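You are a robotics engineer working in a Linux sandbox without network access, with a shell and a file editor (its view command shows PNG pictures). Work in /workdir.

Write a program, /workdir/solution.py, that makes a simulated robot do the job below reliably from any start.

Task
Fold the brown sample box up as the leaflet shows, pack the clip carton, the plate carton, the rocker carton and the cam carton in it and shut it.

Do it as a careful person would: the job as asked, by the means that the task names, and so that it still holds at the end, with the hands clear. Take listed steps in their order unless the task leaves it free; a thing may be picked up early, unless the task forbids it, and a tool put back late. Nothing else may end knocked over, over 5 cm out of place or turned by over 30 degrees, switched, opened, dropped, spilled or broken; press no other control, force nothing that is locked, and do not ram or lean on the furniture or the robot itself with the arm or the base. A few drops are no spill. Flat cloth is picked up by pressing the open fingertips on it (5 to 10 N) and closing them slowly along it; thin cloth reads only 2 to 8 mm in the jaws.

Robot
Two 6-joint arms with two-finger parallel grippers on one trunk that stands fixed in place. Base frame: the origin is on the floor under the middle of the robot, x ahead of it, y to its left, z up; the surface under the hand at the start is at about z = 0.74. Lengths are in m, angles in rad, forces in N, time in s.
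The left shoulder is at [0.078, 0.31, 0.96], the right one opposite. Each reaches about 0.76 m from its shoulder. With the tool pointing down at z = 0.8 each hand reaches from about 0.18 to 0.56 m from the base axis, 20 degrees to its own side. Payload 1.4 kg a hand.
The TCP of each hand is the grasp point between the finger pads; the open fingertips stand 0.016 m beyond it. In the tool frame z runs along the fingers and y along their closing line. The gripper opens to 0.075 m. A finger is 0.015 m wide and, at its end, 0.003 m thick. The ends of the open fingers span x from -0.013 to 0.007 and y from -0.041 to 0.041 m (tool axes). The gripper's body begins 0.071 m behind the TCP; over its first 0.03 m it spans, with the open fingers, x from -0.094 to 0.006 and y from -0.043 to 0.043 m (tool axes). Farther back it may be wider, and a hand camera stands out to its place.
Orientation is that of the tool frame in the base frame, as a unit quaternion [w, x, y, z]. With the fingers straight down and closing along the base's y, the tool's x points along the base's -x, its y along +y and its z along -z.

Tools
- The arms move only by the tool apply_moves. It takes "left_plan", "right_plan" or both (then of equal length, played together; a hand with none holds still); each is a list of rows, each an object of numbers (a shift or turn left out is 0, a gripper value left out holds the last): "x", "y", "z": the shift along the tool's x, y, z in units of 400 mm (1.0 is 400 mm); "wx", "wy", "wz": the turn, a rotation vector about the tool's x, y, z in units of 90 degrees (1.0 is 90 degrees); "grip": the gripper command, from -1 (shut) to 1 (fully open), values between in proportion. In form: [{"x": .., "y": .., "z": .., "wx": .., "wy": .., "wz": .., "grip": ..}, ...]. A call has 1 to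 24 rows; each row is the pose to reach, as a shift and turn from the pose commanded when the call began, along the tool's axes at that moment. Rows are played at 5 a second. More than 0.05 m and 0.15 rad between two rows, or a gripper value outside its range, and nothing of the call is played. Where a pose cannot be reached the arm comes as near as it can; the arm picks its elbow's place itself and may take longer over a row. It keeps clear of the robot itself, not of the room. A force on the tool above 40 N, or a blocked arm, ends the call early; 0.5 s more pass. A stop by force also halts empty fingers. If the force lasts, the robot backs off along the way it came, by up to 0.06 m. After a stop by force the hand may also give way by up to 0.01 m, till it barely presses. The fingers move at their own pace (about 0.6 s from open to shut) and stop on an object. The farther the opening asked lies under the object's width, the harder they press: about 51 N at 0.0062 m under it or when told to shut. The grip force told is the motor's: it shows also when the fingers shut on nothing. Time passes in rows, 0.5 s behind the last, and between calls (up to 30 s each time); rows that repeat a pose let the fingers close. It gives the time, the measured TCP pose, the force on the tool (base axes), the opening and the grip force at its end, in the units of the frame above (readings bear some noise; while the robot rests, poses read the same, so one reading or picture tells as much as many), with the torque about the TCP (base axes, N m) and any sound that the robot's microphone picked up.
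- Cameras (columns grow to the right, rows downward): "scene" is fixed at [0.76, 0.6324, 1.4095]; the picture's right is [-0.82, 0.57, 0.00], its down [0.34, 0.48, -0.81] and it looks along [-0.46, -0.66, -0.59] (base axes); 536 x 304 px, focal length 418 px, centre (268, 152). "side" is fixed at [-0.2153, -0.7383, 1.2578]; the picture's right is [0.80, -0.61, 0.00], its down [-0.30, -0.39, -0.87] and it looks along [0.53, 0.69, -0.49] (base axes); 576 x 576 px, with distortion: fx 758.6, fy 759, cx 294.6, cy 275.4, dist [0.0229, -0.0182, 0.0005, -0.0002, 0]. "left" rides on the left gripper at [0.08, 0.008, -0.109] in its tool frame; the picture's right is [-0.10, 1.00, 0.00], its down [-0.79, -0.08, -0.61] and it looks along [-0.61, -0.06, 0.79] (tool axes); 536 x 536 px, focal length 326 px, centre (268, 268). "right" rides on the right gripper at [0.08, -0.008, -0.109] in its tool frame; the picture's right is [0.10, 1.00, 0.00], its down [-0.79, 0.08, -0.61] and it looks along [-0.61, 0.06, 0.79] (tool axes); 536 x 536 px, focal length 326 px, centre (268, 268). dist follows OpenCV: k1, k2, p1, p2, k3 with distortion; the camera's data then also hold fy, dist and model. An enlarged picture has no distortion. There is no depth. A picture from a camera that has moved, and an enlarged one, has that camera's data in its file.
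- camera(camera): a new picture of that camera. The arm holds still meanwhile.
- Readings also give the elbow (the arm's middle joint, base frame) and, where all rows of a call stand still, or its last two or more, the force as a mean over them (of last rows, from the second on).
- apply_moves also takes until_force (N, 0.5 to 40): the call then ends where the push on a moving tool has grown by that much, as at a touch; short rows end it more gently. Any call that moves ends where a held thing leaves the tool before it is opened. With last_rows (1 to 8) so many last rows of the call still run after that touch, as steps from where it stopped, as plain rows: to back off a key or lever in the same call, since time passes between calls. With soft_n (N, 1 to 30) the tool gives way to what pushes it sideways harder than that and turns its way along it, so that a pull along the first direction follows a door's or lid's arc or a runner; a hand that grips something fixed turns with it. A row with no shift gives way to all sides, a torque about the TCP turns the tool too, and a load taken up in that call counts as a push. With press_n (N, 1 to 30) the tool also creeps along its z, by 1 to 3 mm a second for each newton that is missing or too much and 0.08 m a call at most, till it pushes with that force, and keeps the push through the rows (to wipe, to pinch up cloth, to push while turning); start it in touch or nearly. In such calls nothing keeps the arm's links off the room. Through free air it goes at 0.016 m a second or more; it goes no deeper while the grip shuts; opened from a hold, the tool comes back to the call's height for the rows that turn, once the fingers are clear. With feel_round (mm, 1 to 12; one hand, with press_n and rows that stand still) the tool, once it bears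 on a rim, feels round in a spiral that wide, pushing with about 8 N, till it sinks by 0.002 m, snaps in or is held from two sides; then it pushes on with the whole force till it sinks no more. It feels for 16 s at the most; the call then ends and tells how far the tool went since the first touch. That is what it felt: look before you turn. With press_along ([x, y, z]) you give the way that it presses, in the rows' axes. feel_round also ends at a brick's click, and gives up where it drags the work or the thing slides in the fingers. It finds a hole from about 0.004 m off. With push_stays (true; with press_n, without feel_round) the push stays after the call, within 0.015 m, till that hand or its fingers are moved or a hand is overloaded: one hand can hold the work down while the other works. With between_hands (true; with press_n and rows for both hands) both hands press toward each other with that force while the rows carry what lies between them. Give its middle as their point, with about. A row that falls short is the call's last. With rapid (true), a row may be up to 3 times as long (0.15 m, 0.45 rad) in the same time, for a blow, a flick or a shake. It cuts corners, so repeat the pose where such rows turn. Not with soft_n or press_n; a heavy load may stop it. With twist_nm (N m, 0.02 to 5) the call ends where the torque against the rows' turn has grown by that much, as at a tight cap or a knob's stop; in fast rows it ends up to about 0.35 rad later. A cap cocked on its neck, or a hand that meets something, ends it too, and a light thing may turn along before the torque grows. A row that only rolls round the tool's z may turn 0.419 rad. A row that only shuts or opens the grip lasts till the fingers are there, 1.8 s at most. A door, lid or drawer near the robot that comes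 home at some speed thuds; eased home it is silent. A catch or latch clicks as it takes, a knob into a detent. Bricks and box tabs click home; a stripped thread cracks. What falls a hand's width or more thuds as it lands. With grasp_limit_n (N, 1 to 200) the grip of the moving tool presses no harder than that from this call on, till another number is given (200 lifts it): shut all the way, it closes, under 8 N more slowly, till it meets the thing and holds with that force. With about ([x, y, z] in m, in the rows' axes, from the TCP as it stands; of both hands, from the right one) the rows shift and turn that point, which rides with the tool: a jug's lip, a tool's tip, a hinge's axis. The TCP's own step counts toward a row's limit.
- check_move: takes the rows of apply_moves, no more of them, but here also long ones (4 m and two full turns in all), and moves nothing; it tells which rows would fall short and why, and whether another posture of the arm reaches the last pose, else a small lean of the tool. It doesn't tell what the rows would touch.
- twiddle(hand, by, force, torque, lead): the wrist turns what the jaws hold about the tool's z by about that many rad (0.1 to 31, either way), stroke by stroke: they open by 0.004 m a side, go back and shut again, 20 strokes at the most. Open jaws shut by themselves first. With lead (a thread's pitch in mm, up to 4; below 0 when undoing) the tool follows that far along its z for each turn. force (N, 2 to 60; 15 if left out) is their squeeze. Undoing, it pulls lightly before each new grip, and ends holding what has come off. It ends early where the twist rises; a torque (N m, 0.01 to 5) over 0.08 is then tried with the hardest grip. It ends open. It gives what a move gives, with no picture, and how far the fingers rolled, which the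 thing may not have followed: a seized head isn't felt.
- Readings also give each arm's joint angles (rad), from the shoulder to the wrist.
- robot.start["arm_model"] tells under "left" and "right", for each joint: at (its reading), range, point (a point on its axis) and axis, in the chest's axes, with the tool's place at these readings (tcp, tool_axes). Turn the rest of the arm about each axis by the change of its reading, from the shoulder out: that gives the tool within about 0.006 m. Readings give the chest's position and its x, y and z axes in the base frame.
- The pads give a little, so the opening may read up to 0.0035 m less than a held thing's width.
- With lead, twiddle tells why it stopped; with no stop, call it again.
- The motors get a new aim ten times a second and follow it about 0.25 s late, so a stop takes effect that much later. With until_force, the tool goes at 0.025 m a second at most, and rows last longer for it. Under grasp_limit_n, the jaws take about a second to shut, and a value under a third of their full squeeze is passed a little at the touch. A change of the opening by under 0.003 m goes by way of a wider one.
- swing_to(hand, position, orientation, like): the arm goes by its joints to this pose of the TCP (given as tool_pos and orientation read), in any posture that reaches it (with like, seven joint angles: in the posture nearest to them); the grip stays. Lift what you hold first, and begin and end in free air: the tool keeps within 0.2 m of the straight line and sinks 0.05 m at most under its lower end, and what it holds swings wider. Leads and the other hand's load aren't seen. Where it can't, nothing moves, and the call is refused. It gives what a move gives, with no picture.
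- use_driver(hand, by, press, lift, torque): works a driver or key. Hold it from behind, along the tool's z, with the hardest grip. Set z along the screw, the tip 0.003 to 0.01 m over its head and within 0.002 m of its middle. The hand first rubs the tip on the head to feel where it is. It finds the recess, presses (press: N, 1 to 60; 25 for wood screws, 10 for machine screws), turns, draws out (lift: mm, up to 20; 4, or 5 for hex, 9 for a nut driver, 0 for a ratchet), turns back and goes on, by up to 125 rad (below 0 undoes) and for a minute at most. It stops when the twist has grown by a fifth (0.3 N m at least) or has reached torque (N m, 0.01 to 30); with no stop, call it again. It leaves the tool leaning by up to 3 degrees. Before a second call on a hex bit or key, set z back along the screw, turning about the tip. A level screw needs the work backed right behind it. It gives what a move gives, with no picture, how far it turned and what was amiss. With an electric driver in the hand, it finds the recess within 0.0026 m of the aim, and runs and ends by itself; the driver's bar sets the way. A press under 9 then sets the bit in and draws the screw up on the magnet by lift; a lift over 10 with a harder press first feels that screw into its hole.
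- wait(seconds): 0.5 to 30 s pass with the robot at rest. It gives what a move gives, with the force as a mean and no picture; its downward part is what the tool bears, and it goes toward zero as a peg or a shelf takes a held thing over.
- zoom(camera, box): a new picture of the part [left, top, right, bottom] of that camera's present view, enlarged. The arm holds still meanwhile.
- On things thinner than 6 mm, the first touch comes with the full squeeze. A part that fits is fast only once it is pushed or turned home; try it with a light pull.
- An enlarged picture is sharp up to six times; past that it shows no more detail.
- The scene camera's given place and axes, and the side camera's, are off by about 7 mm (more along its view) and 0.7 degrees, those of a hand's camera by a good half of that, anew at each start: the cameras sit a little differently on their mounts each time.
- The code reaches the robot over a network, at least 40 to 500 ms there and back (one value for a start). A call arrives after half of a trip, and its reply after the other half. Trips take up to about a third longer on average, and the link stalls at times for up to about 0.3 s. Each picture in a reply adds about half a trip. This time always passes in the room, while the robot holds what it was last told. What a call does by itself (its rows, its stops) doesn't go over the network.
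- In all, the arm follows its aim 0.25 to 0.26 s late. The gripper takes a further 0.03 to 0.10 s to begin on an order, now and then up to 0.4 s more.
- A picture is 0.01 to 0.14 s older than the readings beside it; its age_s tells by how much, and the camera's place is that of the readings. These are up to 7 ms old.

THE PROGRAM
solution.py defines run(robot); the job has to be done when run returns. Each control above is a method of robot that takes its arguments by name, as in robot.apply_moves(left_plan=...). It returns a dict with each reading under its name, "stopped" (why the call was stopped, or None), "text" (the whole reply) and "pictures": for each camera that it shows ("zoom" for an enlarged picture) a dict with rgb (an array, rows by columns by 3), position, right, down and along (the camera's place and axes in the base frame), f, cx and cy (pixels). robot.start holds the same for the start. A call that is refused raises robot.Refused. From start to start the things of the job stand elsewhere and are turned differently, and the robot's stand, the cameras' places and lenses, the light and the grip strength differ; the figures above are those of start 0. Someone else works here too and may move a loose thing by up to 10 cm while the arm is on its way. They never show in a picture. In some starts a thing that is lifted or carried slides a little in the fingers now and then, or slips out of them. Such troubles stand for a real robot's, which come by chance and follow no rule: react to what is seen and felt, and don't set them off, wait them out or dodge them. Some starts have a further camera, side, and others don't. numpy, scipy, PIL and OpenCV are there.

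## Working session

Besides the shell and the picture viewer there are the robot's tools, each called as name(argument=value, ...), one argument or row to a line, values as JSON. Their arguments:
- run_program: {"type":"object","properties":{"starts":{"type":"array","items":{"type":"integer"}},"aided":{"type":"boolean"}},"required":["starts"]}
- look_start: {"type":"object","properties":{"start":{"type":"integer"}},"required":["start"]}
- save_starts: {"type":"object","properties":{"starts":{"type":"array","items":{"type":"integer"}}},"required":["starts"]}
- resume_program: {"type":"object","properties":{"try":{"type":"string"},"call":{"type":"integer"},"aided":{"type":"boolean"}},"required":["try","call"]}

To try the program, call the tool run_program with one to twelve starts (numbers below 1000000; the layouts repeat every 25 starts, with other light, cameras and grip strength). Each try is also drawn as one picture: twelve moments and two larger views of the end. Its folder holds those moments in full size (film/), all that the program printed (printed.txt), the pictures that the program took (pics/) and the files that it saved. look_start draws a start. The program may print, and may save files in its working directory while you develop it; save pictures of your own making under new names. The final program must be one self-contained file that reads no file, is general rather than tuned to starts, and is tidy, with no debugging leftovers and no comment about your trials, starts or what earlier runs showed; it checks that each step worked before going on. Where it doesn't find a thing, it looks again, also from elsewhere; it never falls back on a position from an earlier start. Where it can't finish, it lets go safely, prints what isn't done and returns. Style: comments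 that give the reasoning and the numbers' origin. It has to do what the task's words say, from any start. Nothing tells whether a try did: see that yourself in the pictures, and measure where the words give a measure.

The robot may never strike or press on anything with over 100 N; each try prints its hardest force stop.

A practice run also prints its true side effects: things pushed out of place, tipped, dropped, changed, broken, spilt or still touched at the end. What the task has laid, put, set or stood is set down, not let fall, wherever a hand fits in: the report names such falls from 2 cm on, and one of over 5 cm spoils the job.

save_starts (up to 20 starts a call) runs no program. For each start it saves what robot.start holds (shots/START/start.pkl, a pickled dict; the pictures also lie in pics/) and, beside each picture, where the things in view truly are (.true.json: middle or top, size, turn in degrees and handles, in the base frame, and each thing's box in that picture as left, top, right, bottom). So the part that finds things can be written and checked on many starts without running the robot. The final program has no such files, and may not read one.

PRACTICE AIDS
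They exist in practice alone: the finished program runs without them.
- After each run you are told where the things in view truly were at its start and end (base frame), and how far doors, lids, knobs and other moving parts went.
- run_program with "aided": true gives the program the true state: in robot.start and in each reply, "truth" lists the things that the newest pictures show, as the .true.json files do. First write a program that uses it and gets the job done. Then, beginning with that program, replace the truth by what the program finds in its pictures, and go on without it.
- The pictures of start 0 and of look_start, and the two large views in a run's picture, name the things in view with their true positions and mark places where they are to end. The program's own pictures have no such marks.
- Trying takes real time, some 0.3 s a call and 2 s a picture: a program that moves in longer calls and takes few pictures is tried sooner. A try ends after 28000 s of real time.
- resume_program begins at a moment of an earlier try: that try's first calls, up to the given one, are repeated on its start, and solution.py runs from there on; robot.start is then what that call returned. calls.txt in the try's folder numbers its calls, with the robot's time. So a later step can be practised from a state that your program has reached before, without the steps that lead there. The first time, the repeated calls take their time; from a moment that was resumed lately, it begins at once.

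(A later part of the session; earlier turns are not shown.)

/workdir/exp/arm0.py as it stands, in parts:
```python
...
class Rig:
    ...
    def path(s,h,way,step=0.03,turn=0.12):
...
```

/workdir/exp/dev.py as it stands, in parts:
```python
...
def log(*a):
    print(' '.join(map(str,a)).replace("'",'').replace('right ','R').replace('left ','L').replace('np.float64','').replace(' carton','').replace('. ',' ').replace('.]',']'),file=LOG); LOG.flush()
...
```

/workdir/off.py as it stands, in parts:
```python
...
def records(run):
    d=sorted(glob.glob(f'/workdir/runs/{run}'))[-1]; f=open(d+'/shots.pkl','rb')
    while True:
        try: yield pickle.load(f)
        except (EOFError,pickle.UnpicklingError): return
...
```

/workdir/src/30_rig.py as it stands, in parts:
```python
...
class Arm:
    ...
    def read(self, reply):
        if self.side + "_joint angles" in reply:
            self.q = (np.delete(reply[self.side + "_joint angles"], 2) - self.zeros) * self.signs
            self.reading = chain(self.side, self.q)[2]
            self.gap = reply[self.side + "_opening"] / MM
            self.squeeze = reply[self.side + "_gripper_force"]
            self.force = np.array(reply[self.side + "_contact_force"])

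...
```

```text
truly, at the end (base frame, m): brown sample box middle [0.382, -0.059, 0.741], turned -171.0 degrees; clip carton middle [0.407, -0.03, 0.753], turned 10.0 degrees; brown sample box inside top [0.382, -0.06, 0.743], turned -171.0 degrees; plate carton middle [0.42, -0.086, 0.753], turned 10.0 degrees; rocker carton middle [0.345, -0.039, 0.753], turned 10.0 degrees; cam carton middle [0.356, -0.098, 0.753], turned -171.0 degrees; brown sample box right back ear middle [0.343, -0.139, 0.764], turned to 89.3 degrees (shut 90.0, open 0.0); brown sample box back wall middle [0.394, -0.135, 0.764], turned to 87.3 degrees (shut 90.0, open 0.0); brown sample box left back ear middle [0.444, -0.123, 0.764], turned to 89.4 degrees (shut 90.0, open 0.0); leaflet middle [0.629, -0.297, 0.873], turned -127.0 degrees; brown sample box right lid wing middle [0.312, -0.074, 0.768], turned to 89.8 degrees (shut 90.0, open 0.0); brown sample box lid middle [0.383, -0.065, 0.785], turned to 93.8 degrees (shut 90.0, open 0.0); brown sample box right side middle [0.306, -0.071, 0.764], turned to 89.3 degrees (shut 90.0, open 0.0); brown sample box left lid wing middle [0.454, -0.052, 0.768], turned to 91.2 degrees (shut 90.0, open 0.0); brown sample box wall top middle [0.371, 0.014, 0.787], turned to 88.7 degrees (shut 90.0, open 0.0); brown sample box left side middle [0.458, -0.046, 0.764], turned to 90.6 degrees (shut 90.0, open 0.0)
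truly, parts that move: brown sample box back wall turns from 90 (shut) to 0 (open) degrees: -0 at the start, -0.4 to 87.3 on the way, 87.3 at the end; brown sample box lid turns from 90 (shut) to 0 (open) degrees: -0 at the start, -0.8 to 93.8 on the way, 93.8 at the end; brown sample box right back ear turns from 90 (shut) to 0 (open) degrees: 0 at the start, 0 to 172 on the way, 89.3 at the end; brown sample box left back ear turns from 90 (shut) to 0 (open) degrees: 0 at the start, 0 to 172 on the way, 89.4 at the end; brown sample box right lid wing turns from 90 (shut) to 0 (open) degrees: 0 at the start, 0 to 107.9 on the way, 89.8 at the end; brown sample box left lid wing turns from 90 (shut) to 0 (open) degrees: 0 at the start, 0 to 124.2 on the way, 91.2 at the end; brown sample box right side turns from 90 (shut) to 0 (open) degrees: 0 at the start, 0 to 117.3 on the way, 89.3 at the end; brown sample box lid flap turns from 90 (shut) to 0 (open) degrees: 0 at the start, 0 to 116.8 on the way, 85.8 at the end
Setback at the left side: stopped in row 10 (right hand): the force on the tool passed its limit at 40 N (the readings are from after the stop); the commanded pose is now the measured one
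Setback at the right lid wing: stopped in row 3 (right hand): the force on the tool passed its limit at 40 N (the readings are from after the stop); the commanded pose is now the measured one
The box is folded, packed and shut.

start 456: the program ran to its end; ended at 1901 s after 1114 calls; force stops 1, the hardest at 40 N; side effects: none; picture: runs/100_start456/film.png
truly, at the start (base frame, m): brown sample box middle [0.474, -0.226, 0.741], turned 176.0 degrees; clip carton middle [0.486, 0.207, 0.75], turned -140.0 degrees; brown sample box inside top [0.473, -0.228, 0.743], turned 176.0 degrees; plate carton middle [0.382, 0.039, 0.75], turned 161.0 degrees; rocker carton middle [0.537, 0.082, 0.75], turned 108.0 degrees; cam carton middle [0.512, 0.0, 0.75], turned -116.0 degrees; cap nut middle [0.365, 0.41, 0.748], turned -90.0 degrees; cap nut middle [0.365, 0.35, 0.748], turned -90.0 degrees; brown sample box right side middle [0.375, -0.219, 0.741], turned to 0.0 degrees (shut 90.0, open 0.0); brown sample box right front ear middle [0.383, -0.117, 0.741], turned to -0.0 degrees (shut 90.0, open 0.0); lamp lens middle [0.43, 0.41, 0.746], turned -90.0 degrees; module grid middle [0.37, 0.58, 0.744], turned -89.0 degrees; dimmer knob middle [0.43, 0.35, 0.747], turned -90.0 degrees; brown sample box right back ear middle [0.367, -0.317, 0.741], turned to 0.0 degrees (shut 90.0, open 0.0); brown sample box front wall middle [0.481, -0.127, 0.741], turned to -0.0 degrees (shut 90.0, open 0.0); brown sample box wall top middle [0.483, -0.101, 0.741], turned to -0.0 degrees (shut 90.0, open 0.0)
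truly, at the end (base frame, m): brown sample box middle [0.48, 0.025, 0.741], turned -151.0 degrees; clip carton middle [0.52, 0.01, 0.753], turned -151.0 degrees; brown sample box inside top [0.48, 0.023, 0.743], turned -151.0 degrees; plate carton middle [0.463, -0.02, 0.753], turned -152.0 degrees; rocker carton middle [0.438, 0.034, 0.753], turned -152.0 degrees; cam carton middle [0.495, 0.063, 0.753], turned 29.0 degrees; cap nut middle [0.365, 0.35, 0.748], turned -90.0 degrees; cap nut middle [0.365, 0.41, 0.748], turned -90.0 degrees; dimmer knob middle [0.43, 0.35, 0.747], turned -90.0 degrees; lamp lens middle [0.43, 0.41, 0.746], turned -90.0 degrees; rocker middle [0.505, 0.359, 0.747], turned -94.0 degrees; rocker middle [0.505, 0.415, 0.747], turned -87.0 degrees; rocker middle [0.505, 0.303, 0.747], turned -84.0 degrees; module grid middle [0.37, 0.58, 0.744], turned -89.0 degrees; back box middle [0.485, 0.58, 0.774], turned -90.0 degrees; earth bar middle [0.585, 0.375, 0.747], turned -86.0 degrees
truly, parts that move: brown sample box right side turns from 90 (shut) to 0 (open) degrees: 0 at the start, 0 to 110.7 on the way, 89.1 at the end; brown sample box right front ear turns from 90 (shut) to 0 (open) degrees: -0 at the start, -0.1 to 157.3 on the way, 89.6 at the end; brown sample box right back ear turns from 90 (shut) to 0 (open) degrees: 0 at the start, -0.2 to 172 on the way, 88.7 at the end; brown sample box front wall turns from 90 (shut) to 0 (open) degrees: -0 at the start, -0.1 to 93.2 on the way, 89.3 at the end; brown sample box wall top turns from 90 (shut) to 0 (open) degrees: -0 at the start, -0.2 to 91.7 on the way, 89.6 at the end; brown sample box back wall turns from 90 (shut) to 0 (open) degrees: -0 at the start, -0.5 to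 90.6 on the way, 51.3 at the end; brown sample box left side turns from 90 (shut) to 0 (open) degrees: 0 at the start, 0 to 108 on the way, 89.1 at the end; brown sample box inner wall turns from 90 (shut) to 0 (open) degrees: 0 at the start, -0.2 to 112.8 on the way, 89.5 at the end
Setback at the right side: stopped in row 6 (right hand): the force on the tool passed its limit at 40 N (the readings are from after the stop); the commanded pose is now the measured one
Setback at the lid: the fingers did not get to their place (down)
Setback at the lid: the fingers did not get to their place (wings)
Setback at the lid: the fingers did not get to their place (wings)
Not done: the lid is not folded home

start 457: the program ran to its end; ended at 1626 s after 1012 calls; force stops 2, the hardest at 40 N; side effects: none; picture: runs/100_start457/film.png
truly, at the start (base frame, m): brown sample box middle [0.391, -0.185, 0.741], turned 169.0 degrees; clip carton middle [0.47, 0.06, 0.75], turned 67.0 degrees; brown sample box inside top [0.39, -0.187, 0.743], turned 169.0 degrees; plate carton middle [0.387, 0.057, 0.75], turned 42.0 degrees; rocker carton middle [0.602, 0.137, 0.75], turned -176.0 degrees; cam carton middle [0.457, 0.147, 0.75], turned -68.0 degrees; brown sample box back wall middle [0.371, -0.283, 0.741], turned to -0.0 degrees (shut 90.0, open 0.0); brown sample box left side middle [0.488, -0.205, 0.741], turned to 0.0 degrees (shut 90.0, open 0.0); brown sample box right side middle [0.294, -0.166, 0.741], turned to -0.0 degrees (shut 90.0, open 0.0); brown sample box left back ear middle [0.468, -0.302, 0.741], turned to 0.0 degrees (shut 90.0, open 0.0); brown sample box right back ear middle [0.274, -0.263, 0.741], turned to 0.0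 degrees (shut 90.0, open 0.0); brown sample box lid middle [0.353, -0.375, 0.741], turned to 0.0 degrees (shut 90.0, open 0.0); brown sample box front wall middle [0.41, -0.088, 0.741], turned to -0.0 degrees (shut 90.0, open 0.0); brown sample box wall top middle [0.415, -0.063, 0.741], turned to 0.0 degrees (shut 90.0, open 0.0); brown sample box left lid wing middle [0.44, -0.395, 0.741], turned to 0.0 degrees (shut 90.0, open 0.0); brown sample box right lid wing middle [0.265, -0.36, 0.741], turned to 0.0 degrees (shut 90.0, open 0.0)
truly, at the end (base frame, m): brown sample box middle [0.371, -0.086, 0.741], turned -161.0 degrees; clip carton middle [0.412, -0.111, 0.753], turned -162.0 degrees; brown sample box inside top [0.371, -0.088, 0.743], turned -161.0 degrees; plate carton middle [0.356, -0.128, 0.753], turned -160.0 degrees; rocker carton middle [0.331, -0.073, 0.753], turned -160.0 degrees; cam carton middle [0.394, -0.054, 0.753], turned -161.0 degrees; cap nut middle [0.365, 0.41, 0.748], turned -90.0 degrees; rocker middle [0.505, 0.359, 0.747], turned -94.0 degrees; brown sample box right back ear middle [0.346, -0.172, 0.764], turned to 90.2 degrees (shut 90.0, open 0.0); rocker middle [0.505, 0.303, 0.747], turned -84.0 degrees; brown sample box back wall middle [0.396, -0.16, 0.764], turned to 87.3 degrees (shut 90.0, open 0.0); module grid middle [0.37, 0.58, 0.744], turned -89.0 degrees; brown sample box right lid wing middle [0.304, -0.114, 0.768], turned to 90.6 degrees (shut 90.0, open 0.0); brown sample box right side middle [0.298, -0.112, 0.764], turned to 89.3 degrees (shut 90.0, open 0.0); brown sample box left back ear middle [0.443, -0.139, 0.764], turned to 90.3 degrees (shut 90.0, open 0.0); back box middle [0.485, 0.58, 0.774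], turned -90.0 degrees
truly, parts that move: brown sample box back wall turns from 90 (shut) to 0 (open) degrees: -0 at the start, -0.5 to 87.3 on the way, 87.3 at the end; brown sample box left side turns from 90 (shut) to 0 (open) degrees: 0 at the start, 0 to 108.1 on the way, 89.3 at the end; brown sample box right side turns from 90 (shut) to 0 (open) degrees: -0 at the start, -0 to 110.1 on the way, 89.3 at the end; brown sample box left back ear turns from 90 (shut) to 0 (open) degrees: 0 at the start, -0.6 to 172 on the way, 90.3 at the end; brown sample box right back ear turns from 90 (shut) to 0 (open) degrees: 0 at the start, 0 to 172 on the way, 90.2 at the end; brown sample box lid turns from 90 (shut) to 0 (open) degrees: 0 at the start, -5 to 93.4 on the way, 93.4 at the end; brown sample box front wall turns from 90 (shut) to 0 (open) degrees: -0 at the start, -0.2 to 93.3 on the way, 89.3 at the end; brown sample box wall top turns from 90 (shut) to 0 (open) degrees: 0 at the start, -0.2 to 97 on the way, 87.4 at the end
Setback at the left side: stopped in row 6 (right hand): the force on the tool passed its limit at 40 N (the readings are from after the stop); the commanded pose is now the measured one
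Setback at the right lid wing: stopped in row 3 (right hand): the force on the tool passed its limit at 40 N (the readings are from after the stop); the commanded pose is now the measured one
Setback at the clip carton: the clip carton is not in the jaws
The box is folded, packed and shut.

start 458: the program ran to its end; ended at 1858 s after 1102 calls; force stops 1, the hardest at 40 N; side effects: none; picture: runs/100_start458/film.png
truly, at the start (base frame, m): brown sample box middle [0.444, -0.187, 0.741], turned 164.0 degrees; clip carton middle [0.335, 0.229, 0.75], turned -11.0 degrees; brown sample box inside top [0.444, -0.188, 0.743], turned 164.0 degrees; plate carton middle [0.541, 0.131, 0.75], turned 107.0 degrees; rocker carton middle [0.372, 0.135, 0.75], turned 18.0 degrees; cam carton middle [0.5, 0.032, 0.75], turned -20.0 degrees; brown sample box right side middle [0.349, -0.16, 0.741], turned to 0.0 degrees (shut 90.0, open 0.0); brown sample box right front ear middle [0.376, -0.062, 0.741], turned to -0.0 degrees (shut 90.0, open 0.0); brown sample box right back ear middle [0.322, -0.255, 0.741], turned to 0.0 degrees (shut 90.0, open 0.0); brown sample box front wall middle [0.471, -0.091, 0.741], turned to -0.0 degrees (shut 90.0, open 0.0); cap nut middle [0.365, 0.35, 0.748], turned -90.0 degrees; brown sample box wall top middle [0.478, -0.066, 0.741], turned to -0.0 degrees (shut 90.0, open 0.0); brown sample box inner wall middle [0.485, -0.042, 0.741], turned to 0.0 degrees (shut 90.0, open 0.0); dimmer knob middle [0.43, 0.35, 0.747], turned -90.0 degrees; brown sample box back wall middle [0.417, -0.282, 0.741], turned to -0.0 degrees (shut 90.0, open 0.0); rocker middle [0.505, 0.303, 0.747], turned -84.0 degrees
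truly, at the end (base frame, m): brown sample box middle [0.368, -0.175, 0.741], turned -170.0 degrees; clip carton middle [0.402, -0.201, 0.753], turned 10.0 degrees; brown sample box inside top [0.368, -0.176, 0.743], turned -170.0 degrees; plate carton middle [0.391, -0.146, 0.753], turned -170.0 degrees; rocker carton middle [0.332, -0.156, 0.753], turned -169.0 degrees; cam carton middle [0.348, -0.215, 0.753], turned -169.0 degrees; cap nut middle [0.365, 0.35, 0.748], turned -90.0 degrees; brown sample box right back ear middle [0.331, -0.256, 0.764], turned to 90.0 degrees (shut 90.0, open 0.0); brown sample box back wall middle [0.382, -0.251, 0.764], turned to 87.7 degrees (shut 90.0, open 0.0); dimmer knob middle [0.43, 0.35, 0.747], turned -90.0 degrees; lamp lens middle [0.43, 0.41, 0.746], turned -90.0 degrees; brown sample box lid middle [0.369, -0.181, 0.785], turned to 93.6 degrees (shut 90.0, open 0.0); brown sample box left back ear middle [0.432, -0.237, 0.764], turned to 89.9 degrees (shut 90.0, open 0.0); brown sample box right lid wing middle [0.298, -0.192, 0.768], turned to 90.6 degrees (shut 90.0, open 0.0); brown sample box right side middle [0.293, -0.189, 0.764], turned to 89.3 degrees (shut 90.0, open 0.0); rocker middle [0.505, 0.359, 0.747], turned -94.0 degrees
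truly, parts that move: brown sample box right side turns from 90 (shut) to 0 (open) degrees: 0 at the start, 0 to 107.9 on the way, 89.3 at the end; brown sample box right front ear turns from 90 (shut) to 0 (open) degrees: -0 at the start, -0 to 152.9 on the way, 89.6 at the end; brown sample box right back ear turns from 90 (shut) to 0 (open) degrees: 0 at the start, 0 to 172 on the way, 90 at the end; brown sample box front wall turns from 90 (shut) to 0 (open) degrees: -0 at the start, -0.1 to 92.2 on the way, 89.3 at the end; brown sample box wall top turns from 90 (shut) to 0 (open) degrees: -0 at the start, -0.1 to 90.3 on the way, 88.9 at the end; brown sample box inner wall turns from 90 (shut) to 0 (open) degrees: 0 at the start, 0 to 121.9 on the way, 90.2 at the end; brown sample box back wall turns from 90 (shut) to 0 (open) degrees: -0 at the start, -0.3 to 87.7 on the way, 87.7 at the end; brown sample box right lid wing turns from 90 (shut) to 0 (open) degrees: 0 at the start, 0 to 103.5 on the way, 90.6 at the end
Setback: the views of the blank disagree; it may have been moved
Setback at the right side: stopped in row 3 (right hand): the force on the tool passed its limit at 40 N (the readings are from after the stop); the commanded pose is now the measured one
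The box is folded, packed and shut.

start 459: the program ran to its end; ended at 2048 s after 1106 calls; force stops 2, the hardest at 40 N; side effects: none; picture: runs/100_start459/film.png
truly, at the start (base frame, m): brown sample box middle [0.518, -0.032, 0.742], turned 128.0 degrees; clip carton middle [0.496, 0.16, 0.75], turned -147.0 degrees; brown sample box inside top [0.517, -0.033, 0.743], turned 128.0 degrees; plate carton middle [0.698, 0.14, 0.75], turned 147.0 degrees; rocker carton middle [0.583, 0.202, 0.75], turned 82.0 degrees; cam carton middle [0.646, 0.255, 0.75], turned -18.0 degrees; brown sample box right lid wing middle [0.309, -0.082, 0.742], turned to 0.0 degrees (shut 90.0, open 0.0); brown sample box lid middle [0.366, -0.15, 0.742], turned to 0.0 degrees (shut 90.0, open 0.0); brown sample box right back ear middle [0.38, -0.014, 0.742], turned to 0.0 degrees (shut 90.0, open 0.0); brown sample box lid flap middle [0.295, -0.205, 0.742], turned to 0.0 degrees (shut 90.0, open 0.0); brown sample box back wall middle [0.44, -0.093, 0.742], turned to -0.0 degrees (shut 90.0, open 0.0); brown sample box left lid wing middle [0.418, -0.223, 0.742], turned to 0.0 degrees (shut 90.0, open 0.0); brown sample box left back ear middle [0.501, -0.171, 0.742], turned to 0.0 degrees (shut 90.0, open 0.0); brown sample box right side middle [0.458, 0.046, 0.742], turned to 0.0 degrees (shut 90.0, open 0.0); brown sample box left side middle [0.579, -0.11, 0.742], turned to -0.0 degrees (shut 90.0, open 0.0); brown sample box right front ear middle [0.538, 0.109, 0.741], turned to -0.0 degrees (shut 90.0, open 0.0)
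truly, at the end (base frame, m): brown sample box middle [0.409, -0.042, 0.741], turned 161.0 degrees; clip carton middle [0.384, -0.007, 0.753], turned 161.0 degrees; brown sample box inside top [0.408, -0.044, 0.743], turned 161.0 degrees; plate carton middle [0.441, -0.03, 0.753], turned 162.0 degrees; rocker carton middle [0.367, -0.066, 0.753], turned -18.0 degrees; cam carton middle [0.427, -0.085, 0.753], turned -19.0 degrees; leaflet middle [0.587, -0.309, 0.873], turned -131.0 degrees; brown sample box back wall middle [0.383, -0.116, 0.764], turned to 87.3 degrees (shut 90.0, open 0.0); brown sample box left back ear middle [0.433, -0.128, 0.764], turned to 89.4 degrees (shut 90.0, open 0.0); brown sample box right back ear middle [0.336, -0.095, 0.764], turned to 89.4 degrees (shut 90.0, open 0.0); brown sample box lid middle [0.406, -0.049, 0.785], turned to 94.1 degrees (shut 90.0, open 0.0); brown sample box right front ear middle [0.387, 0.043, 0.764], turned to 89.6 degrees (shut 90.0, open 0.0); brown sample box left lid wing middle [0.475, -0.07, 0.768], turned to 89.9 degrees (shut 90.0, open 0.0); brown sample box left side middle [0.481, -0.067, 0.764], turned to 89.4 degrees (shut 90.0, open 0.0); brown sample box right lid wing middle [0.339, -0.023, 0.768], turned to 90.5 degrees (shut 90.0, open 0.0); brown sample box wall top middle [0.432, 0.027, 0.786], turned to 90.7 degrees (shut 90.0, open 0.0)
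truly, parts that move: brown sample box right lid wing turns from 90 (shut) to 0 (open) degrees: 0 at the start, 0 to 120.7 on the way, 90.5 at the end; brown sample box lid turns from 90 (shut) to 0 (open) degrees: 0 at the start, -1.1 to 94.1 on the way, 94.1 at the end; brown sample box right back ear turns from 90 (shut) to 0 (open) degrees: 0 at the start, 0 to 170.3 on the way, 89.4 at the end; brown sample box lid flap turns from 90 (shut) to 0 (open) degrees: 0 at the start, 0 to 118.3 on the way, 85.5 at the end; brown sample box back wall turns from 90 (shut) to 0 (open) degrees: -0 at the start, -0.2 to 87.3 on the way, 87.3 at the end; brown sample box left lid wing turns from 90 (shut) to 0 (open) degrees: 0 at the start, 0 to 117.2 on the way, 89.9 at the end; brown sample box left back ear turns from 90 (shut) to 0 (open) degrees: 0 at the start, 0 to 172 on the way, 89.4 at the end; brown sample box right side turns from 90 (shut) to 0 (open) degrees: 0 at the start, 0 to 112.2 on the way, 89.4 at the end
Setback: the views of the blank disagree; it may have been moved
Setback at the right lid wing: stopped in row 4 (right hand): the force on the tool passed its limit at 40 N (the readings are from after the stop); the commanded pose is now the measured one
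Setback at the right lid wing: stopped in row 3 (right hand): the force on the tool passed its limit at 40 N (the readings are from after the stop); the commanded pose is now the measured one
The box is folded, packed and shut.

start 460: the program ran to its end; ended at 1872 s after 1192 calls; force stops 5, the hardest at 40 N; side effects: none; picture: runs/100_start460/film.png
truly, at the start (base frame, m): brown sample box middle [0.292, -0.084, 0.741], turned 133.0 degrees; clip carton middle [0.547, 0.169, 0.75], turned -62.0 degrees; brown sample box inside top [0.291, -0.086, 0.743], turned 133.0 degrees; plate carton middle [0.689, 0.069, 0.75], turned -47.0 degrees; rocker carton middle [0.417, 0.129, 0.75], turned -44.0 degrees; cam carton middle [0.523, -0.07, 0.75], turned -24.0 degrees; brown sample box right front ear middle [0.3, 0.057, 0.741], turned to -0.0 degrees (shut 90.0, open 0.0); brown sample box inner wall middle [0.403, 0.018, 0.741], turned to 0.0 degrees (shut 90.0, open 0.0); brown sample box wall top middle [0.384, 0.001, 0.741], turned to -0.0 degrees (shut 90.0, open 0.0); brown sample box back wall middle [0.219, -0.152, 0.741], turned to -0.0 degrees (shut 90.0, open 0.0); brown sample box right side middle [0.225, -0.012, 0.741], turned to 0.0 degrees (shut 90.0, open 0.0); brown sample box front wall middle [0.365, -0.017, 0.741], turned to -0.0 degrees (shut 90.0, open 0.0); brown sample box right back ear middle [0.153, -0.079, 0.741], turned to 0.0 degrees (shut 90.0, open 0.0); brown sample box left side middle [0.36, -0.157, 0.741], turned to 0.0 degrees (shut 90.0, open 0.0); brown sample box left back ear middle [0.287, -0.224, 0.741], turned to 0.0 degrees (shut 90.0, open 0.0); brown sample box lid middle [0.151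, -0.216, 0.741], turned to 0.0 degrees (shut 90.0, open 0.0)
truly, at the end (base frame, m): brown sample box middle [0.321, 0.038, 0.741], turned -171.0 degrees; clip carton middle [0.347, 0.065, 0.753], turned 9.0 degrees; brown sample box inside top [0.321, 0.036, 0.743], turned -171.0 degrees; plate carton middle [0.288, 0.057, 0.753], turned -172.0 degrees; rocker carton middle [0.296, -0.001, 0.753], turned 10.0 degrees; cam carton middle [0.36, 0.01, 0.753], turned 9.0 degrees; leaflet middle [0.473, -0.341, 0.873], turned -134.0 degrees; brown sample box wall top middle [0.31, 0.111, 0.787], turned to 79.6 degrees (shut 90.0, open 0.0); brown sample box left front ear middle [0.357, 0.118, 0.764], turned to 89.6 degrees (shut 90.0, open 0.0); brown sample box front wall middle [0.309, 0.114, 0.764], turned to 89.4 degrees (shut 90.0, open 0.0); brown sample box inner wall middle [0.31, 0.107, 0.766], turned to 99.4 degrees (shut 90.0, open 0.0); brown sample box lid flap middle [0.311, 0.103, 0.768], turned to 87.9 degrees (shut 90.0, open 0.0); brown sample box right front ear middle [0.262, 0.103, 0.764], turned to 89.6 degrees (shut 90.0, open 0.0); brown sample box lid middle [0.322, 0.032, 0.787], turned to 91.8 degrees (shut 90.0, open 0.0); brown sample box left side middle [0.397, 0.05, 0.764], turned to 89.1 degrees (shut 90.0, open 0.0); brown sample box left lid wing middle [0.393, 0.046, 0.769], turned to 90.8 degrees (shut 90.0, open 0.0)
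truly, parts that move: brown sample box right front ear turns from 90 (shut) to 0 (open) degrees: -0 at the start, -0 to 167.2 on the way, 89.6 at the end; brown sample box inner wall turns from 90 (shut) to 0 (open) degrees: 0 at the start, -0.4 to 111.5 on the way, 99.4 at the end; brown sample box wall top turns from 90 (shut) to 0 (open) degrees: -0 at the start, -0.1 to 90.1 on the way, 79.6 at the end; brown sample box back wall turns from 90 (shut) to 0 (open) degrees: -0 at the start, -0.7 to 88.2 on the way, 88.2 at the end; brown sample box right side turns from 90 (shut) to 0 (open) degrees: 0 at the start, 0 to 106.1 on the way, 89.1 at the end; brown sample box front wall turns from 90 (shut) to 0 (open) degrees: -0 at the start, -0.1 to 94 on the way, 89.4 at the end; brown sample box right back ear turns from 90 (shut) to 0 (open) degrees: 0 at the start, 0 to 172 on the way, 91.1 at the end; brown sample box left side turns from 90 (shut) to 0 (open) degrees: 0 at the start, 0 to 110.5 on the way, 89.1 at the end
Setback at the front wall: stopped in row 1 (right hand): the arm was blocked; the commanded pose is now the measured one
Setback at the right lid wing: stopped in row 3 (right hand): the force on the tool passed its limit at 40 N (the readings are from after the stop); the commanded pose is now the measured one
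Setback at the right lid wing: stopped in row 1 (right hand): the force on the tool passed its limit at 40 N (the readings are from after the stop); the commanded pose is now the measured one
Setback at the right lid wing: stopped in row 4 (right hand): the force on the tool passed its limit at 40 N (the readings are from after the stop); the commanded pose is now the measured one
Setback at the right lid wing: stopped in row 2 (right hand): the force on the tool passed its limit at 40 N (the readings are from after the stop); the commanded pose is now the measured one
Setback at the left lid wing: stopped in row 2 (right hand): the force on the tool passed its limit at 40 N (the readings are from after the stop); the commanded pose is now the measured one
The box is folded, packed and shut.

start 461: the program ran to its end; ended at 1571 s after 905 calls; force stops 1, the hardest at 40 N; side effects: none; picture: runs/100_start461/film.png
truly, at the start (base frame, m): brown sample box middle [0.326, -0.135, 0.741], turned 179.0 degrees; clip carton middle [0.424, 0.205, 0.75], turned -6.0 degrees; brown sample box inside top [0.326, -0.136, 0.743], turned 179.0 degrees; plate carton middle [0.568, 0.138, 0.75], turned 155.0 degrees; rocker carton middle [0.296, 0.133, 0.75], turned -175.0 degrees; cam carton middle [0.393, 0.101, 0.75], turned -72.0 degrees; brown sample box front wall middle [0.327, -0.035, 0.741], turned to -0.0 degrees (shut 90.0, open 0.0); brown sample box wall top middle [0.328, -0.01, 0.741], turned to -0.0 degrees (shut 90.0, open 0.0); brown sample box inner wall middle [0.328, 0.016, 0.741], turned to 0.0 degrees (shut 90.0, open 0.0); brown sample box right front ear middle [0.228, -0.032, 0.741], turned to -0.0 degrees (shut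 90.0, open 0.0); brown sample box right side middle [0.227, -0.134, 0.741], turned to 0.0 degrees (shut 90.0, open 0.0); brown sample box left front ear middle [0.426, -0.034, 0.741], turned to -0.0 degrees (shut 90.0, open 0.0); brown sample box left side middle [0.425, -0.136, 0.741], turned to 0.0 degrees (shut 90.0, open 0.0); brown sample box back wall middle [0.325, -0.234, 0.741], turned to -0.0 degrees (shut 90.0, open 0.0); brown sample box right back ear middle [0.226, -0.232, 0.741], turned to 0.0 degrees (shut 90.0, open 0.0); brown sample box left back ear middle [0.424, -0.234, 0.741], turned to 0.0 degrees (shut 90.0, open 0.0)
truly, at the end (base frame, m): brown sample box middle [0.423, -0.091, 0.741], turned 161.0 degrees; clip carton middle [0.382, -0.112, 0.753], turned -19.0 degrees; brown sample box inside top [0.423, -0.093, 0.743], turned 161.0 degrees; plate carton middle [0.444, -0.134, 0.753], turned 161.0 degrees; rocker carton middle [0.403, -0.058, 0.753], turned 162.0 degrees; cam carton middle [0.462, -0.079, 0.753], turned -19.0 degrees; dimmer knob middle [0.33, 0.35, 0.747], turned -90.0 degrees; lamp lens middle [0.33, 0.41, 0.746], turned -90.0 degrees; cap nut middle [0.265, 0.35, 0.748], turned -90.0 degrees; cap nut middle [0.265, 0.41, 0.748], turned -90.0 degrees; rocker middle [0.405, 0.359, 0.747], turned -94.0 degrees; rocker middle [0.405, 0.415, 0.747], turned -87.0 degrees; rocker middle [0.405, 0.303, 0.747], turned -84.0 degrees; earth bar middle [0.485, 0.375, 0.747], turned -86.0 degrees; brown sample box back wall middle [0.398, -0.165, 0.764], turned to 87.3 degrees (shut 90.0, open 0.0); back box middle [0.385, 0.58, 0.774], turned -90.0 degrees
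truly, parts that move: brown sample box front wall turns from 90 (shut) to 0 (open) degrees: -0 at the start, -0.1 to 93.2 on the way, 89.3 at the end; brown sample box wall top turns from 90 (shut) to 0 (open) degrees: -0 at the start, -0.1 to 91.9 on the way, 90.6 at the end; brown sample box inner wall turns from 90 (shut) to 0 (open) degrees: 0 at the start, 0 to 111 on the way, 88.5 at the end; brown sample box right front ear turns from 90 (shut) to 0 (open) degrees: -0 at the start, -2.5 to 166.2 on the way, 89.6 at the end; brown sample box right side turns from 90 (shut) to 0 (open) degrees: 0 at the start, 0 to 112.2 on the way, 89.4 at the end; brown sample box left front ear turns from 90 (shut) to 0 (open) degrees: -0 at the start, -0.1 to 162.3 on the way, 89.6 at the end; brown sample box left side turns from 90 (shut) to 0 (open) degrees: 0 at the start, 0 to 107.6 on the way, 89.4 at the end; brown sample box back wall turns from 90 (shut) to 0 (open) degrees: -0 at the start, -0.4 to 87.3 on the way, 87.3 at the end
Setback at the left side: stopped in row 18 (right hand): the force on the tool passed its limit at 40 N (the readings are from after the stop); the commanded pose is now the measured one
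The box is folded, packed and shut.
```

```bash
cd /workdir; for d in runs/100_*; do echo -n "$(basename $d): "; grep -h -E "^\s+(ra|ov) w" $d/log.txt | head -2 | sed -E 's/ +/ /g; s/tips.*//' | tr '\n' '|'; grep -c "Roll" $d/log.txt; done; awk '/Roll front/{p=1} /Pinch Rlid/{p=0} p' runs/100_start460/log.txt | cut -c1-170 | sed -E 's/ +/ /g' | head -50
```

```text
100_start450:  ra w75 t28 i12 along 33 off -2 | ov w93 t45 i16 along 27 off -3 |1
100_start451:  ra w78 t25 i10 along 33 off 1 | ov w93 t45 i15 along 27 off -2 |1
100_start452:  ra w76 t13 i24 along 38 off -2 | ov w91 t25 i40 along 33 off -5 |1
100_start453:  ra w78 t24 i11 along 32 off 1 | ov w93 t48 i16 along 27 off -3 |1
100_start454:  ra w79 t27 i8 along 32 off 2 | ov w94 t51 i13 along 25 off 1 |1
100_start455:  ra w80 t25 i8 along 32 off 0 | ov w94 t50 i12 along 25 off -0 |1
100_start456:  ra w75 t27 i9 along 34 off -2 | ov w93 t43 i13 along 26 off -5 |1
100_start457:  ra w76 t26 i8 along 35 off -1 | ov w93 t47 i13 along 27 off -2 |1
100_start458:  ra w73 t31 i10 along 34 off -1 | ov w92 t38 i20 along 28 off -4 |1
100_start459:  ra w81 t25 i8 along 31 off 4 | ov w95 t52 i13 along 24 off -1 |1
100_start460:  ra w78 t30 i8 along 31 off 3 | ov w94 t48 i14 along 24 off 0 |1
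100_start461:  ra w77 t26 i11 along 34 off 1 | ov w93 t48 i16 along 26 off -1 |1
#595 Roll front wall l12 cam -160 lean 51>127 x-49 | cam -179 lean 18>-60 x-3 cam -129 lean 27>-55 x66 
 NOTE head pan, tilt: [0.148, 1.117]
 NOTE head pan, tilt: [0.148, 1.117]
 NOTE head pan, tilt: [0.148, 1.117]
 NOTE head pan, tilt: [0.148, 1.117]
 NOTE head pan, tilt: [0.148, 1.117]
 NOTE head pan, tilt: [0.148, 1.117]
 NOTE head pan, tilt: [0.148, 1.117]
 NOTE head pan, tilt: [0.148, 1.117]
 down: err 1,1,3 gap 4/3 sq 0 F 0,1,2 
 NOTE head pan, tilt: [0.148, 1.117]
 raise: err 2,-3,3 gap 72/75 sq 0 F 2,3,-1 
 ra w78 t30 i8 along 31 off 3 tips 72,82 130,39 F 3,-1 sq0 H16 
 NOTE head pan, tilt: [0.148, 1.117]
 over: err 2,6,2 gap 50/50 sq 1 F 0,2,5 
 ov w94 t48 i14 along 24 off 0 tips 46,61 87,32 F 2,5 sq1 H17 
 NOTE head pan, tilt: [0.148, 1.117]
 tuck: err 1,5,10 gap 50/50 sq 1 F -3,2,11 
 NOTE head pan, tilt: [0.148, 1.117]
 close: err 1,1,17 gap 37/37 sq 0 F -6,3,17 
 NOTE head pan, tilt: [0.148, 1.117]
 tuck: err 2,7,4 gap 50/50 sq 2 F -1,1,8 
 NOTE head pan, tilt: [0.148, 1.117]
 close: err 1,1,12 gap 39/37 sq 1 F -3,1,15 
 NOTE head pan, tilt: [0.148, 1.117]
 push: err -4,5,-5 gap 23/27 sq 3 F 3,0,2 
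 NOTE head pan, tilt: [0.148, 1.117]
 shut: err -4,0,-1 gap 12/12 sq 59 F -2,7,10 
 NOTE head pan, tilt: [0.148, 1.117]
 NOTE head pan, tilt: [0.148, 1.117]
 held: err -3,-3,-6 gap 9/10 sq 20 F 2,0,0 
 NOTE head pan, tilt: [0.148, 1.117]
 held: err -4,-4,-6 gap 9/10 sq 13 F 1,-1,1 
 NOTE head pan, tilt: [0.148, 1.117]
 NOTE head pan, tilt: [0.148, 1.117]
 NOTE head pan, tilt: [0.148, 1.117]
 NOTE head pan, tilt: [0.148, 1.117]
 NOTE heard: click, click
 NOTE head pan, tilt: [0.148, 1.117]
 NOTE head pan, tilt: [0.148, 1.117]
 NOTE stopped in row 1 (Rhand): the arm was blocked; the commanded pose is now the measured one
 SETBACK eased stopped in row 1 (Rhand): the arm was blocked; the commanded pose is now the measured
 NOTE head pan, tilt: [0.148, 1.117]
 NOTE head pan, tilt: [0.148, 1.117]
 NOTE head pan, tilt: [0.148, 1.117]
 NOTE head pan, tilt: [0.148, 1.117]
 NOTE head pan, tilt: [0.148, 1.117]
 NOTE head pan, tilt: [0.148, 1.117]
 NOTE head pan, tilt: [0.148, 1.117]
 NOTE head pan, tilt: [0.148, 1.117]
```

```bash
cd /workdir && awk '/Shut lid/{p=1} p' runs/100_start456/log.txt | cut -c1-190 | sed -E 's/ +/ /g' | grep -v "look " | head -48; echo; grep -E "^#|WORK" runs/100_start454/log.txt | tail -22 | cut -c1-120
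```

```text
#947 Shut lid r14 cam 160 lean 48>-132 x-20 | cam 180 lean 55>90 x76 cam -76 lean 54>60 x72 
 down: err 0,-1,4 gap 75/75 sq 0 F -1,0,0 
 raise: err 4,4,3 gap 75/75 sq 0 F 3,0,2 
 wings: err -3,6,-2 gap 75/75 sq 0 F -6,-5,0 
 lower: err -3,0,-7 gap 75/75 sq 0 F 2,0,-1 
 SETBACK lower the fingers did not get to their place (down)
 => 459,27,18 {back wall: 50, lid: 37, lid flap: 51, Rlid wing: 87} TRUE {Rback ear: 93}
#990 Shut lid r14 cam 158 lean 52>-129 x-2 | cam 180 lean 55>90 x76 cam -76 lean 54>60 x72 
 down: err 0,-1,5 gap 4/4 sq 0 F 1,0,0 
 raise: err -3,6,-3 gap 4/4 sq 0 F 4,-2,1 
 wings: err -9,1,-13 gap 75/75 sq 0 F 3,0,-1 
 lower: err -5,1,-5 gap 75/75 sq 0 F -4,-1,1 
 catch: err -1,4,-3 gap 58/56 sq 0 F 0,1,1 
 curl: err -2,2,-4 gap 56/55 sq 2 F 5,6,2 
 tuck: err 9,0,20 gap 55/55 sq 0 F -3,-1,8 
 tuck: err 11,0,17 gap 56/55 sq 1 F -3,1,5 
 tuck: err -1,-15,10 gap 55/55 sq 0 F -3,0,6 
 enter: err -3,-2,-3 gap 68/68 sq 0 F 3,3,3 
 home: err -4,-2,3 gap 56/56 sq 0 F -1,0,6 
 leave: err -1,0,-5 gap 75/75 sq 0 F -1,-1,-1 
 => 483,21,31 {back wall: 53, lid: 54, lid flap: 44} TRUE {Rback ear: 88, Lback ear: 89}
#1035 Shut lid r27 cam 158 lean 52>-129 x-2 | cam 155 lean 34>65 x79 cam 141 lean 54>60 x76 
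 down: err 1,-3,5 gap 3/4 sq 0 F -4,3,1 
 raise: err -3,4,-2 gap 3/4 sq 0 F 5,-6,0 
 wings: err -10,6,-14 gap 75/75 sq 0 F 0,-2,-1 
 SETBACK wings the fingers did not get to their place (wings)
 => 480,21,31 {lid: 51, Rback ear: 91, Rlid wing: 92} 
#1073 Shut lid r25 cam 158 lean 52>-129 x-2 | cam 155 lean 34>65 x79 cam 141 lean 54>60 x76 
 down: err 0,-2,4 gap 4/4 sq 0 F -5,3,0 
 raise: err -3,7,-1 gap 4/4 sq 0 F 3,-3,0 
 wings: err -11,7,-13 gap 75/75 sq 0 F 7,-1,0 
 SETBACK wings the fingers did not get to their place (wings)
 => 478,22,30 {Rside: 92} 
GAVE UP too many (Shut, lid)
end 1900s real 2634s calls 1114

#597 Pinch Rlid wing r47 cam -90 lean 0>-180 x-71 | 
#615 Pinch Rlid wing r50 cam -90 lean 0>-180 x-58 | 
#633 Pinch Llid wing r9 cam -90 lean 2>-0 x79 | 
#650 Pinch Llid wing r12 cam -90 lean 0>-180 x75 | 
#671 Pinch Llid wing r25 cam -90 lean 0>-180 x70 | 
#687 Pinch Llid wing r26 cam -90 lean 0>-180 x58 | 
#704 Pinch lid flap r33 cam 180 lean 2>-90 x0 | 
#720 Pinch lid flap r37 cam 180 lean 0>-180 x0 | 
#736 Pinch lid flap r37 cam 180 lean 0>-180 x0 | 
#754 Shift box r45 cam -90 lean 0>-180 x-77 | to 400,-60,-20
#771 LiftLid back wall r15 cam -90 lean 0>90 x72 | cam 90 lean 43>90 x-30 
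#794 Carry rocker l21 cam 63 lean 0>-180 x74 | to 380,-26,-19
#821 Carry cam l12 cam 176 lean 45>176 x160 | to 440,-49,-19
#848 Carry plate r27 cam 155 lean 0>-180 x84 | to 361,-81,-20
#877 Shift box r44 cam -90 lean 1>-180 x76 | to 340,-90,0
WORK out of reach: clip
#911 Shift box r44 cam -90 lean 1>-180 x75 | to 260,-240,10
WORK out of reach: clip
WORK out of reach: clip
WORK out of reach: clip
WORK out of reach: clip
WORK out of reach: clip
```

```bash
cd /workdir && grep -h -E "^\s+(p|P|PP) w|click" runs/100_*/log.txt runs/095_*/log.txt | sed -E 's/ +/ /g; s/along.*F /F /; s/NOTE heard: //' | cut -c1-40 | tr '\n' '|' | cut -c1-2600; echo; cat > t99.py <<'EOF'
from off import *
for run in sys.argv[1:]:
    last=None; out=[]
    for r in records(run):
        if r['kind']=='shot' and 'wall top' in r['truth'] and 'inner wall' in r['truth']:
            T=r['truth']; v=(T['front wall']['now'],T['wall top']['now'],T['inner wall']['now'])
            if v[0]>60 and (last is None or abs(np.subtract(v,last)).max()>1): out.append((r['call'],r['tag'][:8],v)); last=v
    print(run,out)
EOF
python3 t99.py 100_start460 095_start462 100_start451 100_start457; grep -h -B1 -A8 "blocked" runs/100_start460/texts.txt | grep -E "^[0-9]|tool_pos|force|blocked" | cut -c1-150 | head -8
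```

```text
 click, click| click, click| p w90 t62 i117 F -2,0 sq11 H28 box -5,-| click, click| P w90 t80 i101 F 0,10 sq11 H26 box -6,0| p w90 t62 i118 F -1,0 sq12 H28 | click, click| P w90 t80 i100 F -1,7 sq11 H28 box -3,0| click, click| p w90 t76 i104 F 0,0 sq12 H26 box -6,-2| click, click| P w90 t82 i98 F 0,10 sq12 H25 box -6,-2| click, click| click, click| p w90 t62 i117 F 0,4 sq13 H29 | click, click| P w90 t83 i98 F -1,9 sq10 H27 | p w90 t65 i114 F 0,-3 sq14 H28 box -1,-| click, click| P w90 t79 i101 F -1,10 sq13 H28 | click, click| click, click| click, click| p w90 t69 i111 F 0,-2 sq13 H27 | click, click| P w90 t80 i100 F -1,10 sq12 H27 box -3,| click, click| p w90 t69 i111 F 0,0 sq13 H28 box -2,-3| click, click| P w90 t80 i100 F -2,9 sq13 H27 | click, click| p w90 t66 i114 F 0,-3 sq12 H28 box -6,-| click, click| P w90 t83 i98 F -1,10 sq12 H27 box -6,-| click, click| click, click| click, click| p w90 t66 i114 F -1,-1 sq11 H29 box -5,| click, click| P w90 t81 i99 F -2,9 sq12 H27 box -6,-2| p w90 t76 i104 F 0,-3 sq11 H27 box -4,-| click, click| P w90 t83 i98 F -2,9 sq12 H27 box -5,-3| click, click|

100_start460 [(633, 'front wa', (89.5, 79.4, 99.5))]
095_start462 [(583, 'front wa', (89.5, 79.3, 99.6))]
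100_start451 [(474, 'front wa', (89.4, 93.4, 85.7))]
100_start457 [(547, 'front wa', (89.5, 78.6, 100.3)), (1002, 'lid', (89.3, 87.4, 91.7))]
stopped in row 1 (right hand): the arm was blocked; the commanded pose is now the measured one
624 apply_moves time: 1009.5
left_tool_pos: [0.3686, 0.0755, 0.78]
left_contact_force: [-0.6, -0.1, -0.1]
left_mean force: [0.21, -0.2, -0.48]
left_gripper_force: 12.5
```

```bash
cd /workdir && cat > t99.py <<'EOF'
from off import *
from multiprocessing import Pool
import re
def one(d):
    run=os.path.basename(d); last=None; out=[]
    for r in records(run):
        if r['kind']=='shot' and 'wall top' in r['truth'] and 'inner wall' in r['truth']:
            T=r['truth']; v=T['wall top']['now']
            if T['front wall']['now']>80 and (last is None or abs(v-last)>1): out.append(f"{r['tag'][:5]}:{v:.0f}"); last=v
    L=open(d+'/log.txt').read(); m=re.findall(r'Roll front wall.*(cam \S+ lean \S+ x\S+) \n',L); e=re.findall(r'eased: err (\S+) gap (\S+) sq (\d+)',L); h=re.findall(r'held: err (\S+)',L)
    return f'{run[-3:]} {m[-1:]} held {h[-1:]} {e[-1:]} {" ".join(out)}'.replace("'",'')
print('\n'.join(Pool(8).map(one,sorted(glob.glob('runs/100_*')+glob.glob('runs/095_*')))))
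EOF
python3 t99.py
```

```text
462 [cam -129 lean 27>-55 x66] held [-7,-3,-7] [] front:79
463 [cam 90 lean 18>-33 x66] held [-5,0,-12] [(-2,2,-4, 15/15, 0)] front:89 lid:90 lid:89
464 [cam -129 lean 27>-55 x66] held [0,0,-3] [(-2,1,-3, 16/15, 0)] front:89
465 [cam -129 lean 27>-55 x66] held [-9,-2,-10] [(-3,1,-4, 15/15, 0)] front:89 lid:90 lid:88
466 [cam -129 lean 27>-55 x66] held [-3,0,2] [(-2,1,-1, 15/15, 1)] front:92
467 [cam -129 lean 27>-55 x66] held [-9,-2,-11] [(-3,1,-4, 14/15, 0)] front:90 lid:88
468 [cam -129 lean 27>-55 x66] held [-3,0,-5] [(0,0,-2, 14/15, 0)] front:92
469 [cam -129 lean 27>-55 x66] held [-7,-2,-10] [(-1,2,-2, 16/15, 0)] front:94
470 [cam -110 lean 21>-45 x66] held [-5,-5,-8] [(1,0,-2, 15/15, 0)] front:89
471 [cam 110 lean 10>-90 x62] held [-5,2,-13] [(-2,2,-4, 16/15, 0)] front:89
472 [cam -129 lean 27>-55 x66] held [-12,0,-10] [(-5,1,-4, 16/15, 0)] front:91
473 [cam 110 lean 16>-17 x66] held [-2,-1,-13] [(-1,2,-3, 15/15, 0)] front:89 lid:91 lid:89
450 [cam -129 lean 27>-55 x66] held [-3,-2,-5] [(-3,1,-4, 16/15, 0)] front:90
451 [cam -129 lean 27>-55 x66] held [-5,-2,-8] [(-2,1,-4, 15/15, 0)] front:93
452 [cam 90 lean 18>-33 x66] held [-5,1,-13] [(-4,5,-7, 14/15, 0)] front:88
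453 [cam -129 lean 27>-55 x66] held [-4,-2,-7] [(-2,2,-3, 15/15, 0)] front:89
454 [cam -129 lean 27>-55 x66] held [-9,-3,-13] [(-2,-1,-3, 15/15, 0)] front:94
455 [cam 110 lean 16>-17 x66] held [-10,-2,-15] [(-3,1,-6, 15/15, 0)] front:88
456 [cam -129 lean 27>-55 x66] held [-8,1,-13] [(-7,3,-12, 11/15, 1)] front:91
457 [cam -129 lean 27>-55 x66] held [] [] front:79 lid:87
458 [cam -110 lean 21>-45 x66] held [1,0,3] [(0,1,0, 14/15, 0)] front:89
459 [cam -129 lean 27>-55 x66] held [-8,-1,-10] [(-1,1,-2, 16/15, 0)] front:91
460 [cam -129 lean 27>-55 x66] held [-4,-4,-6] [] front:79
461 [cam -129 lean 27>-55 x66] held [-8,-2,-13] [(-2,2,-5, 15/15, 0)] front:91
```

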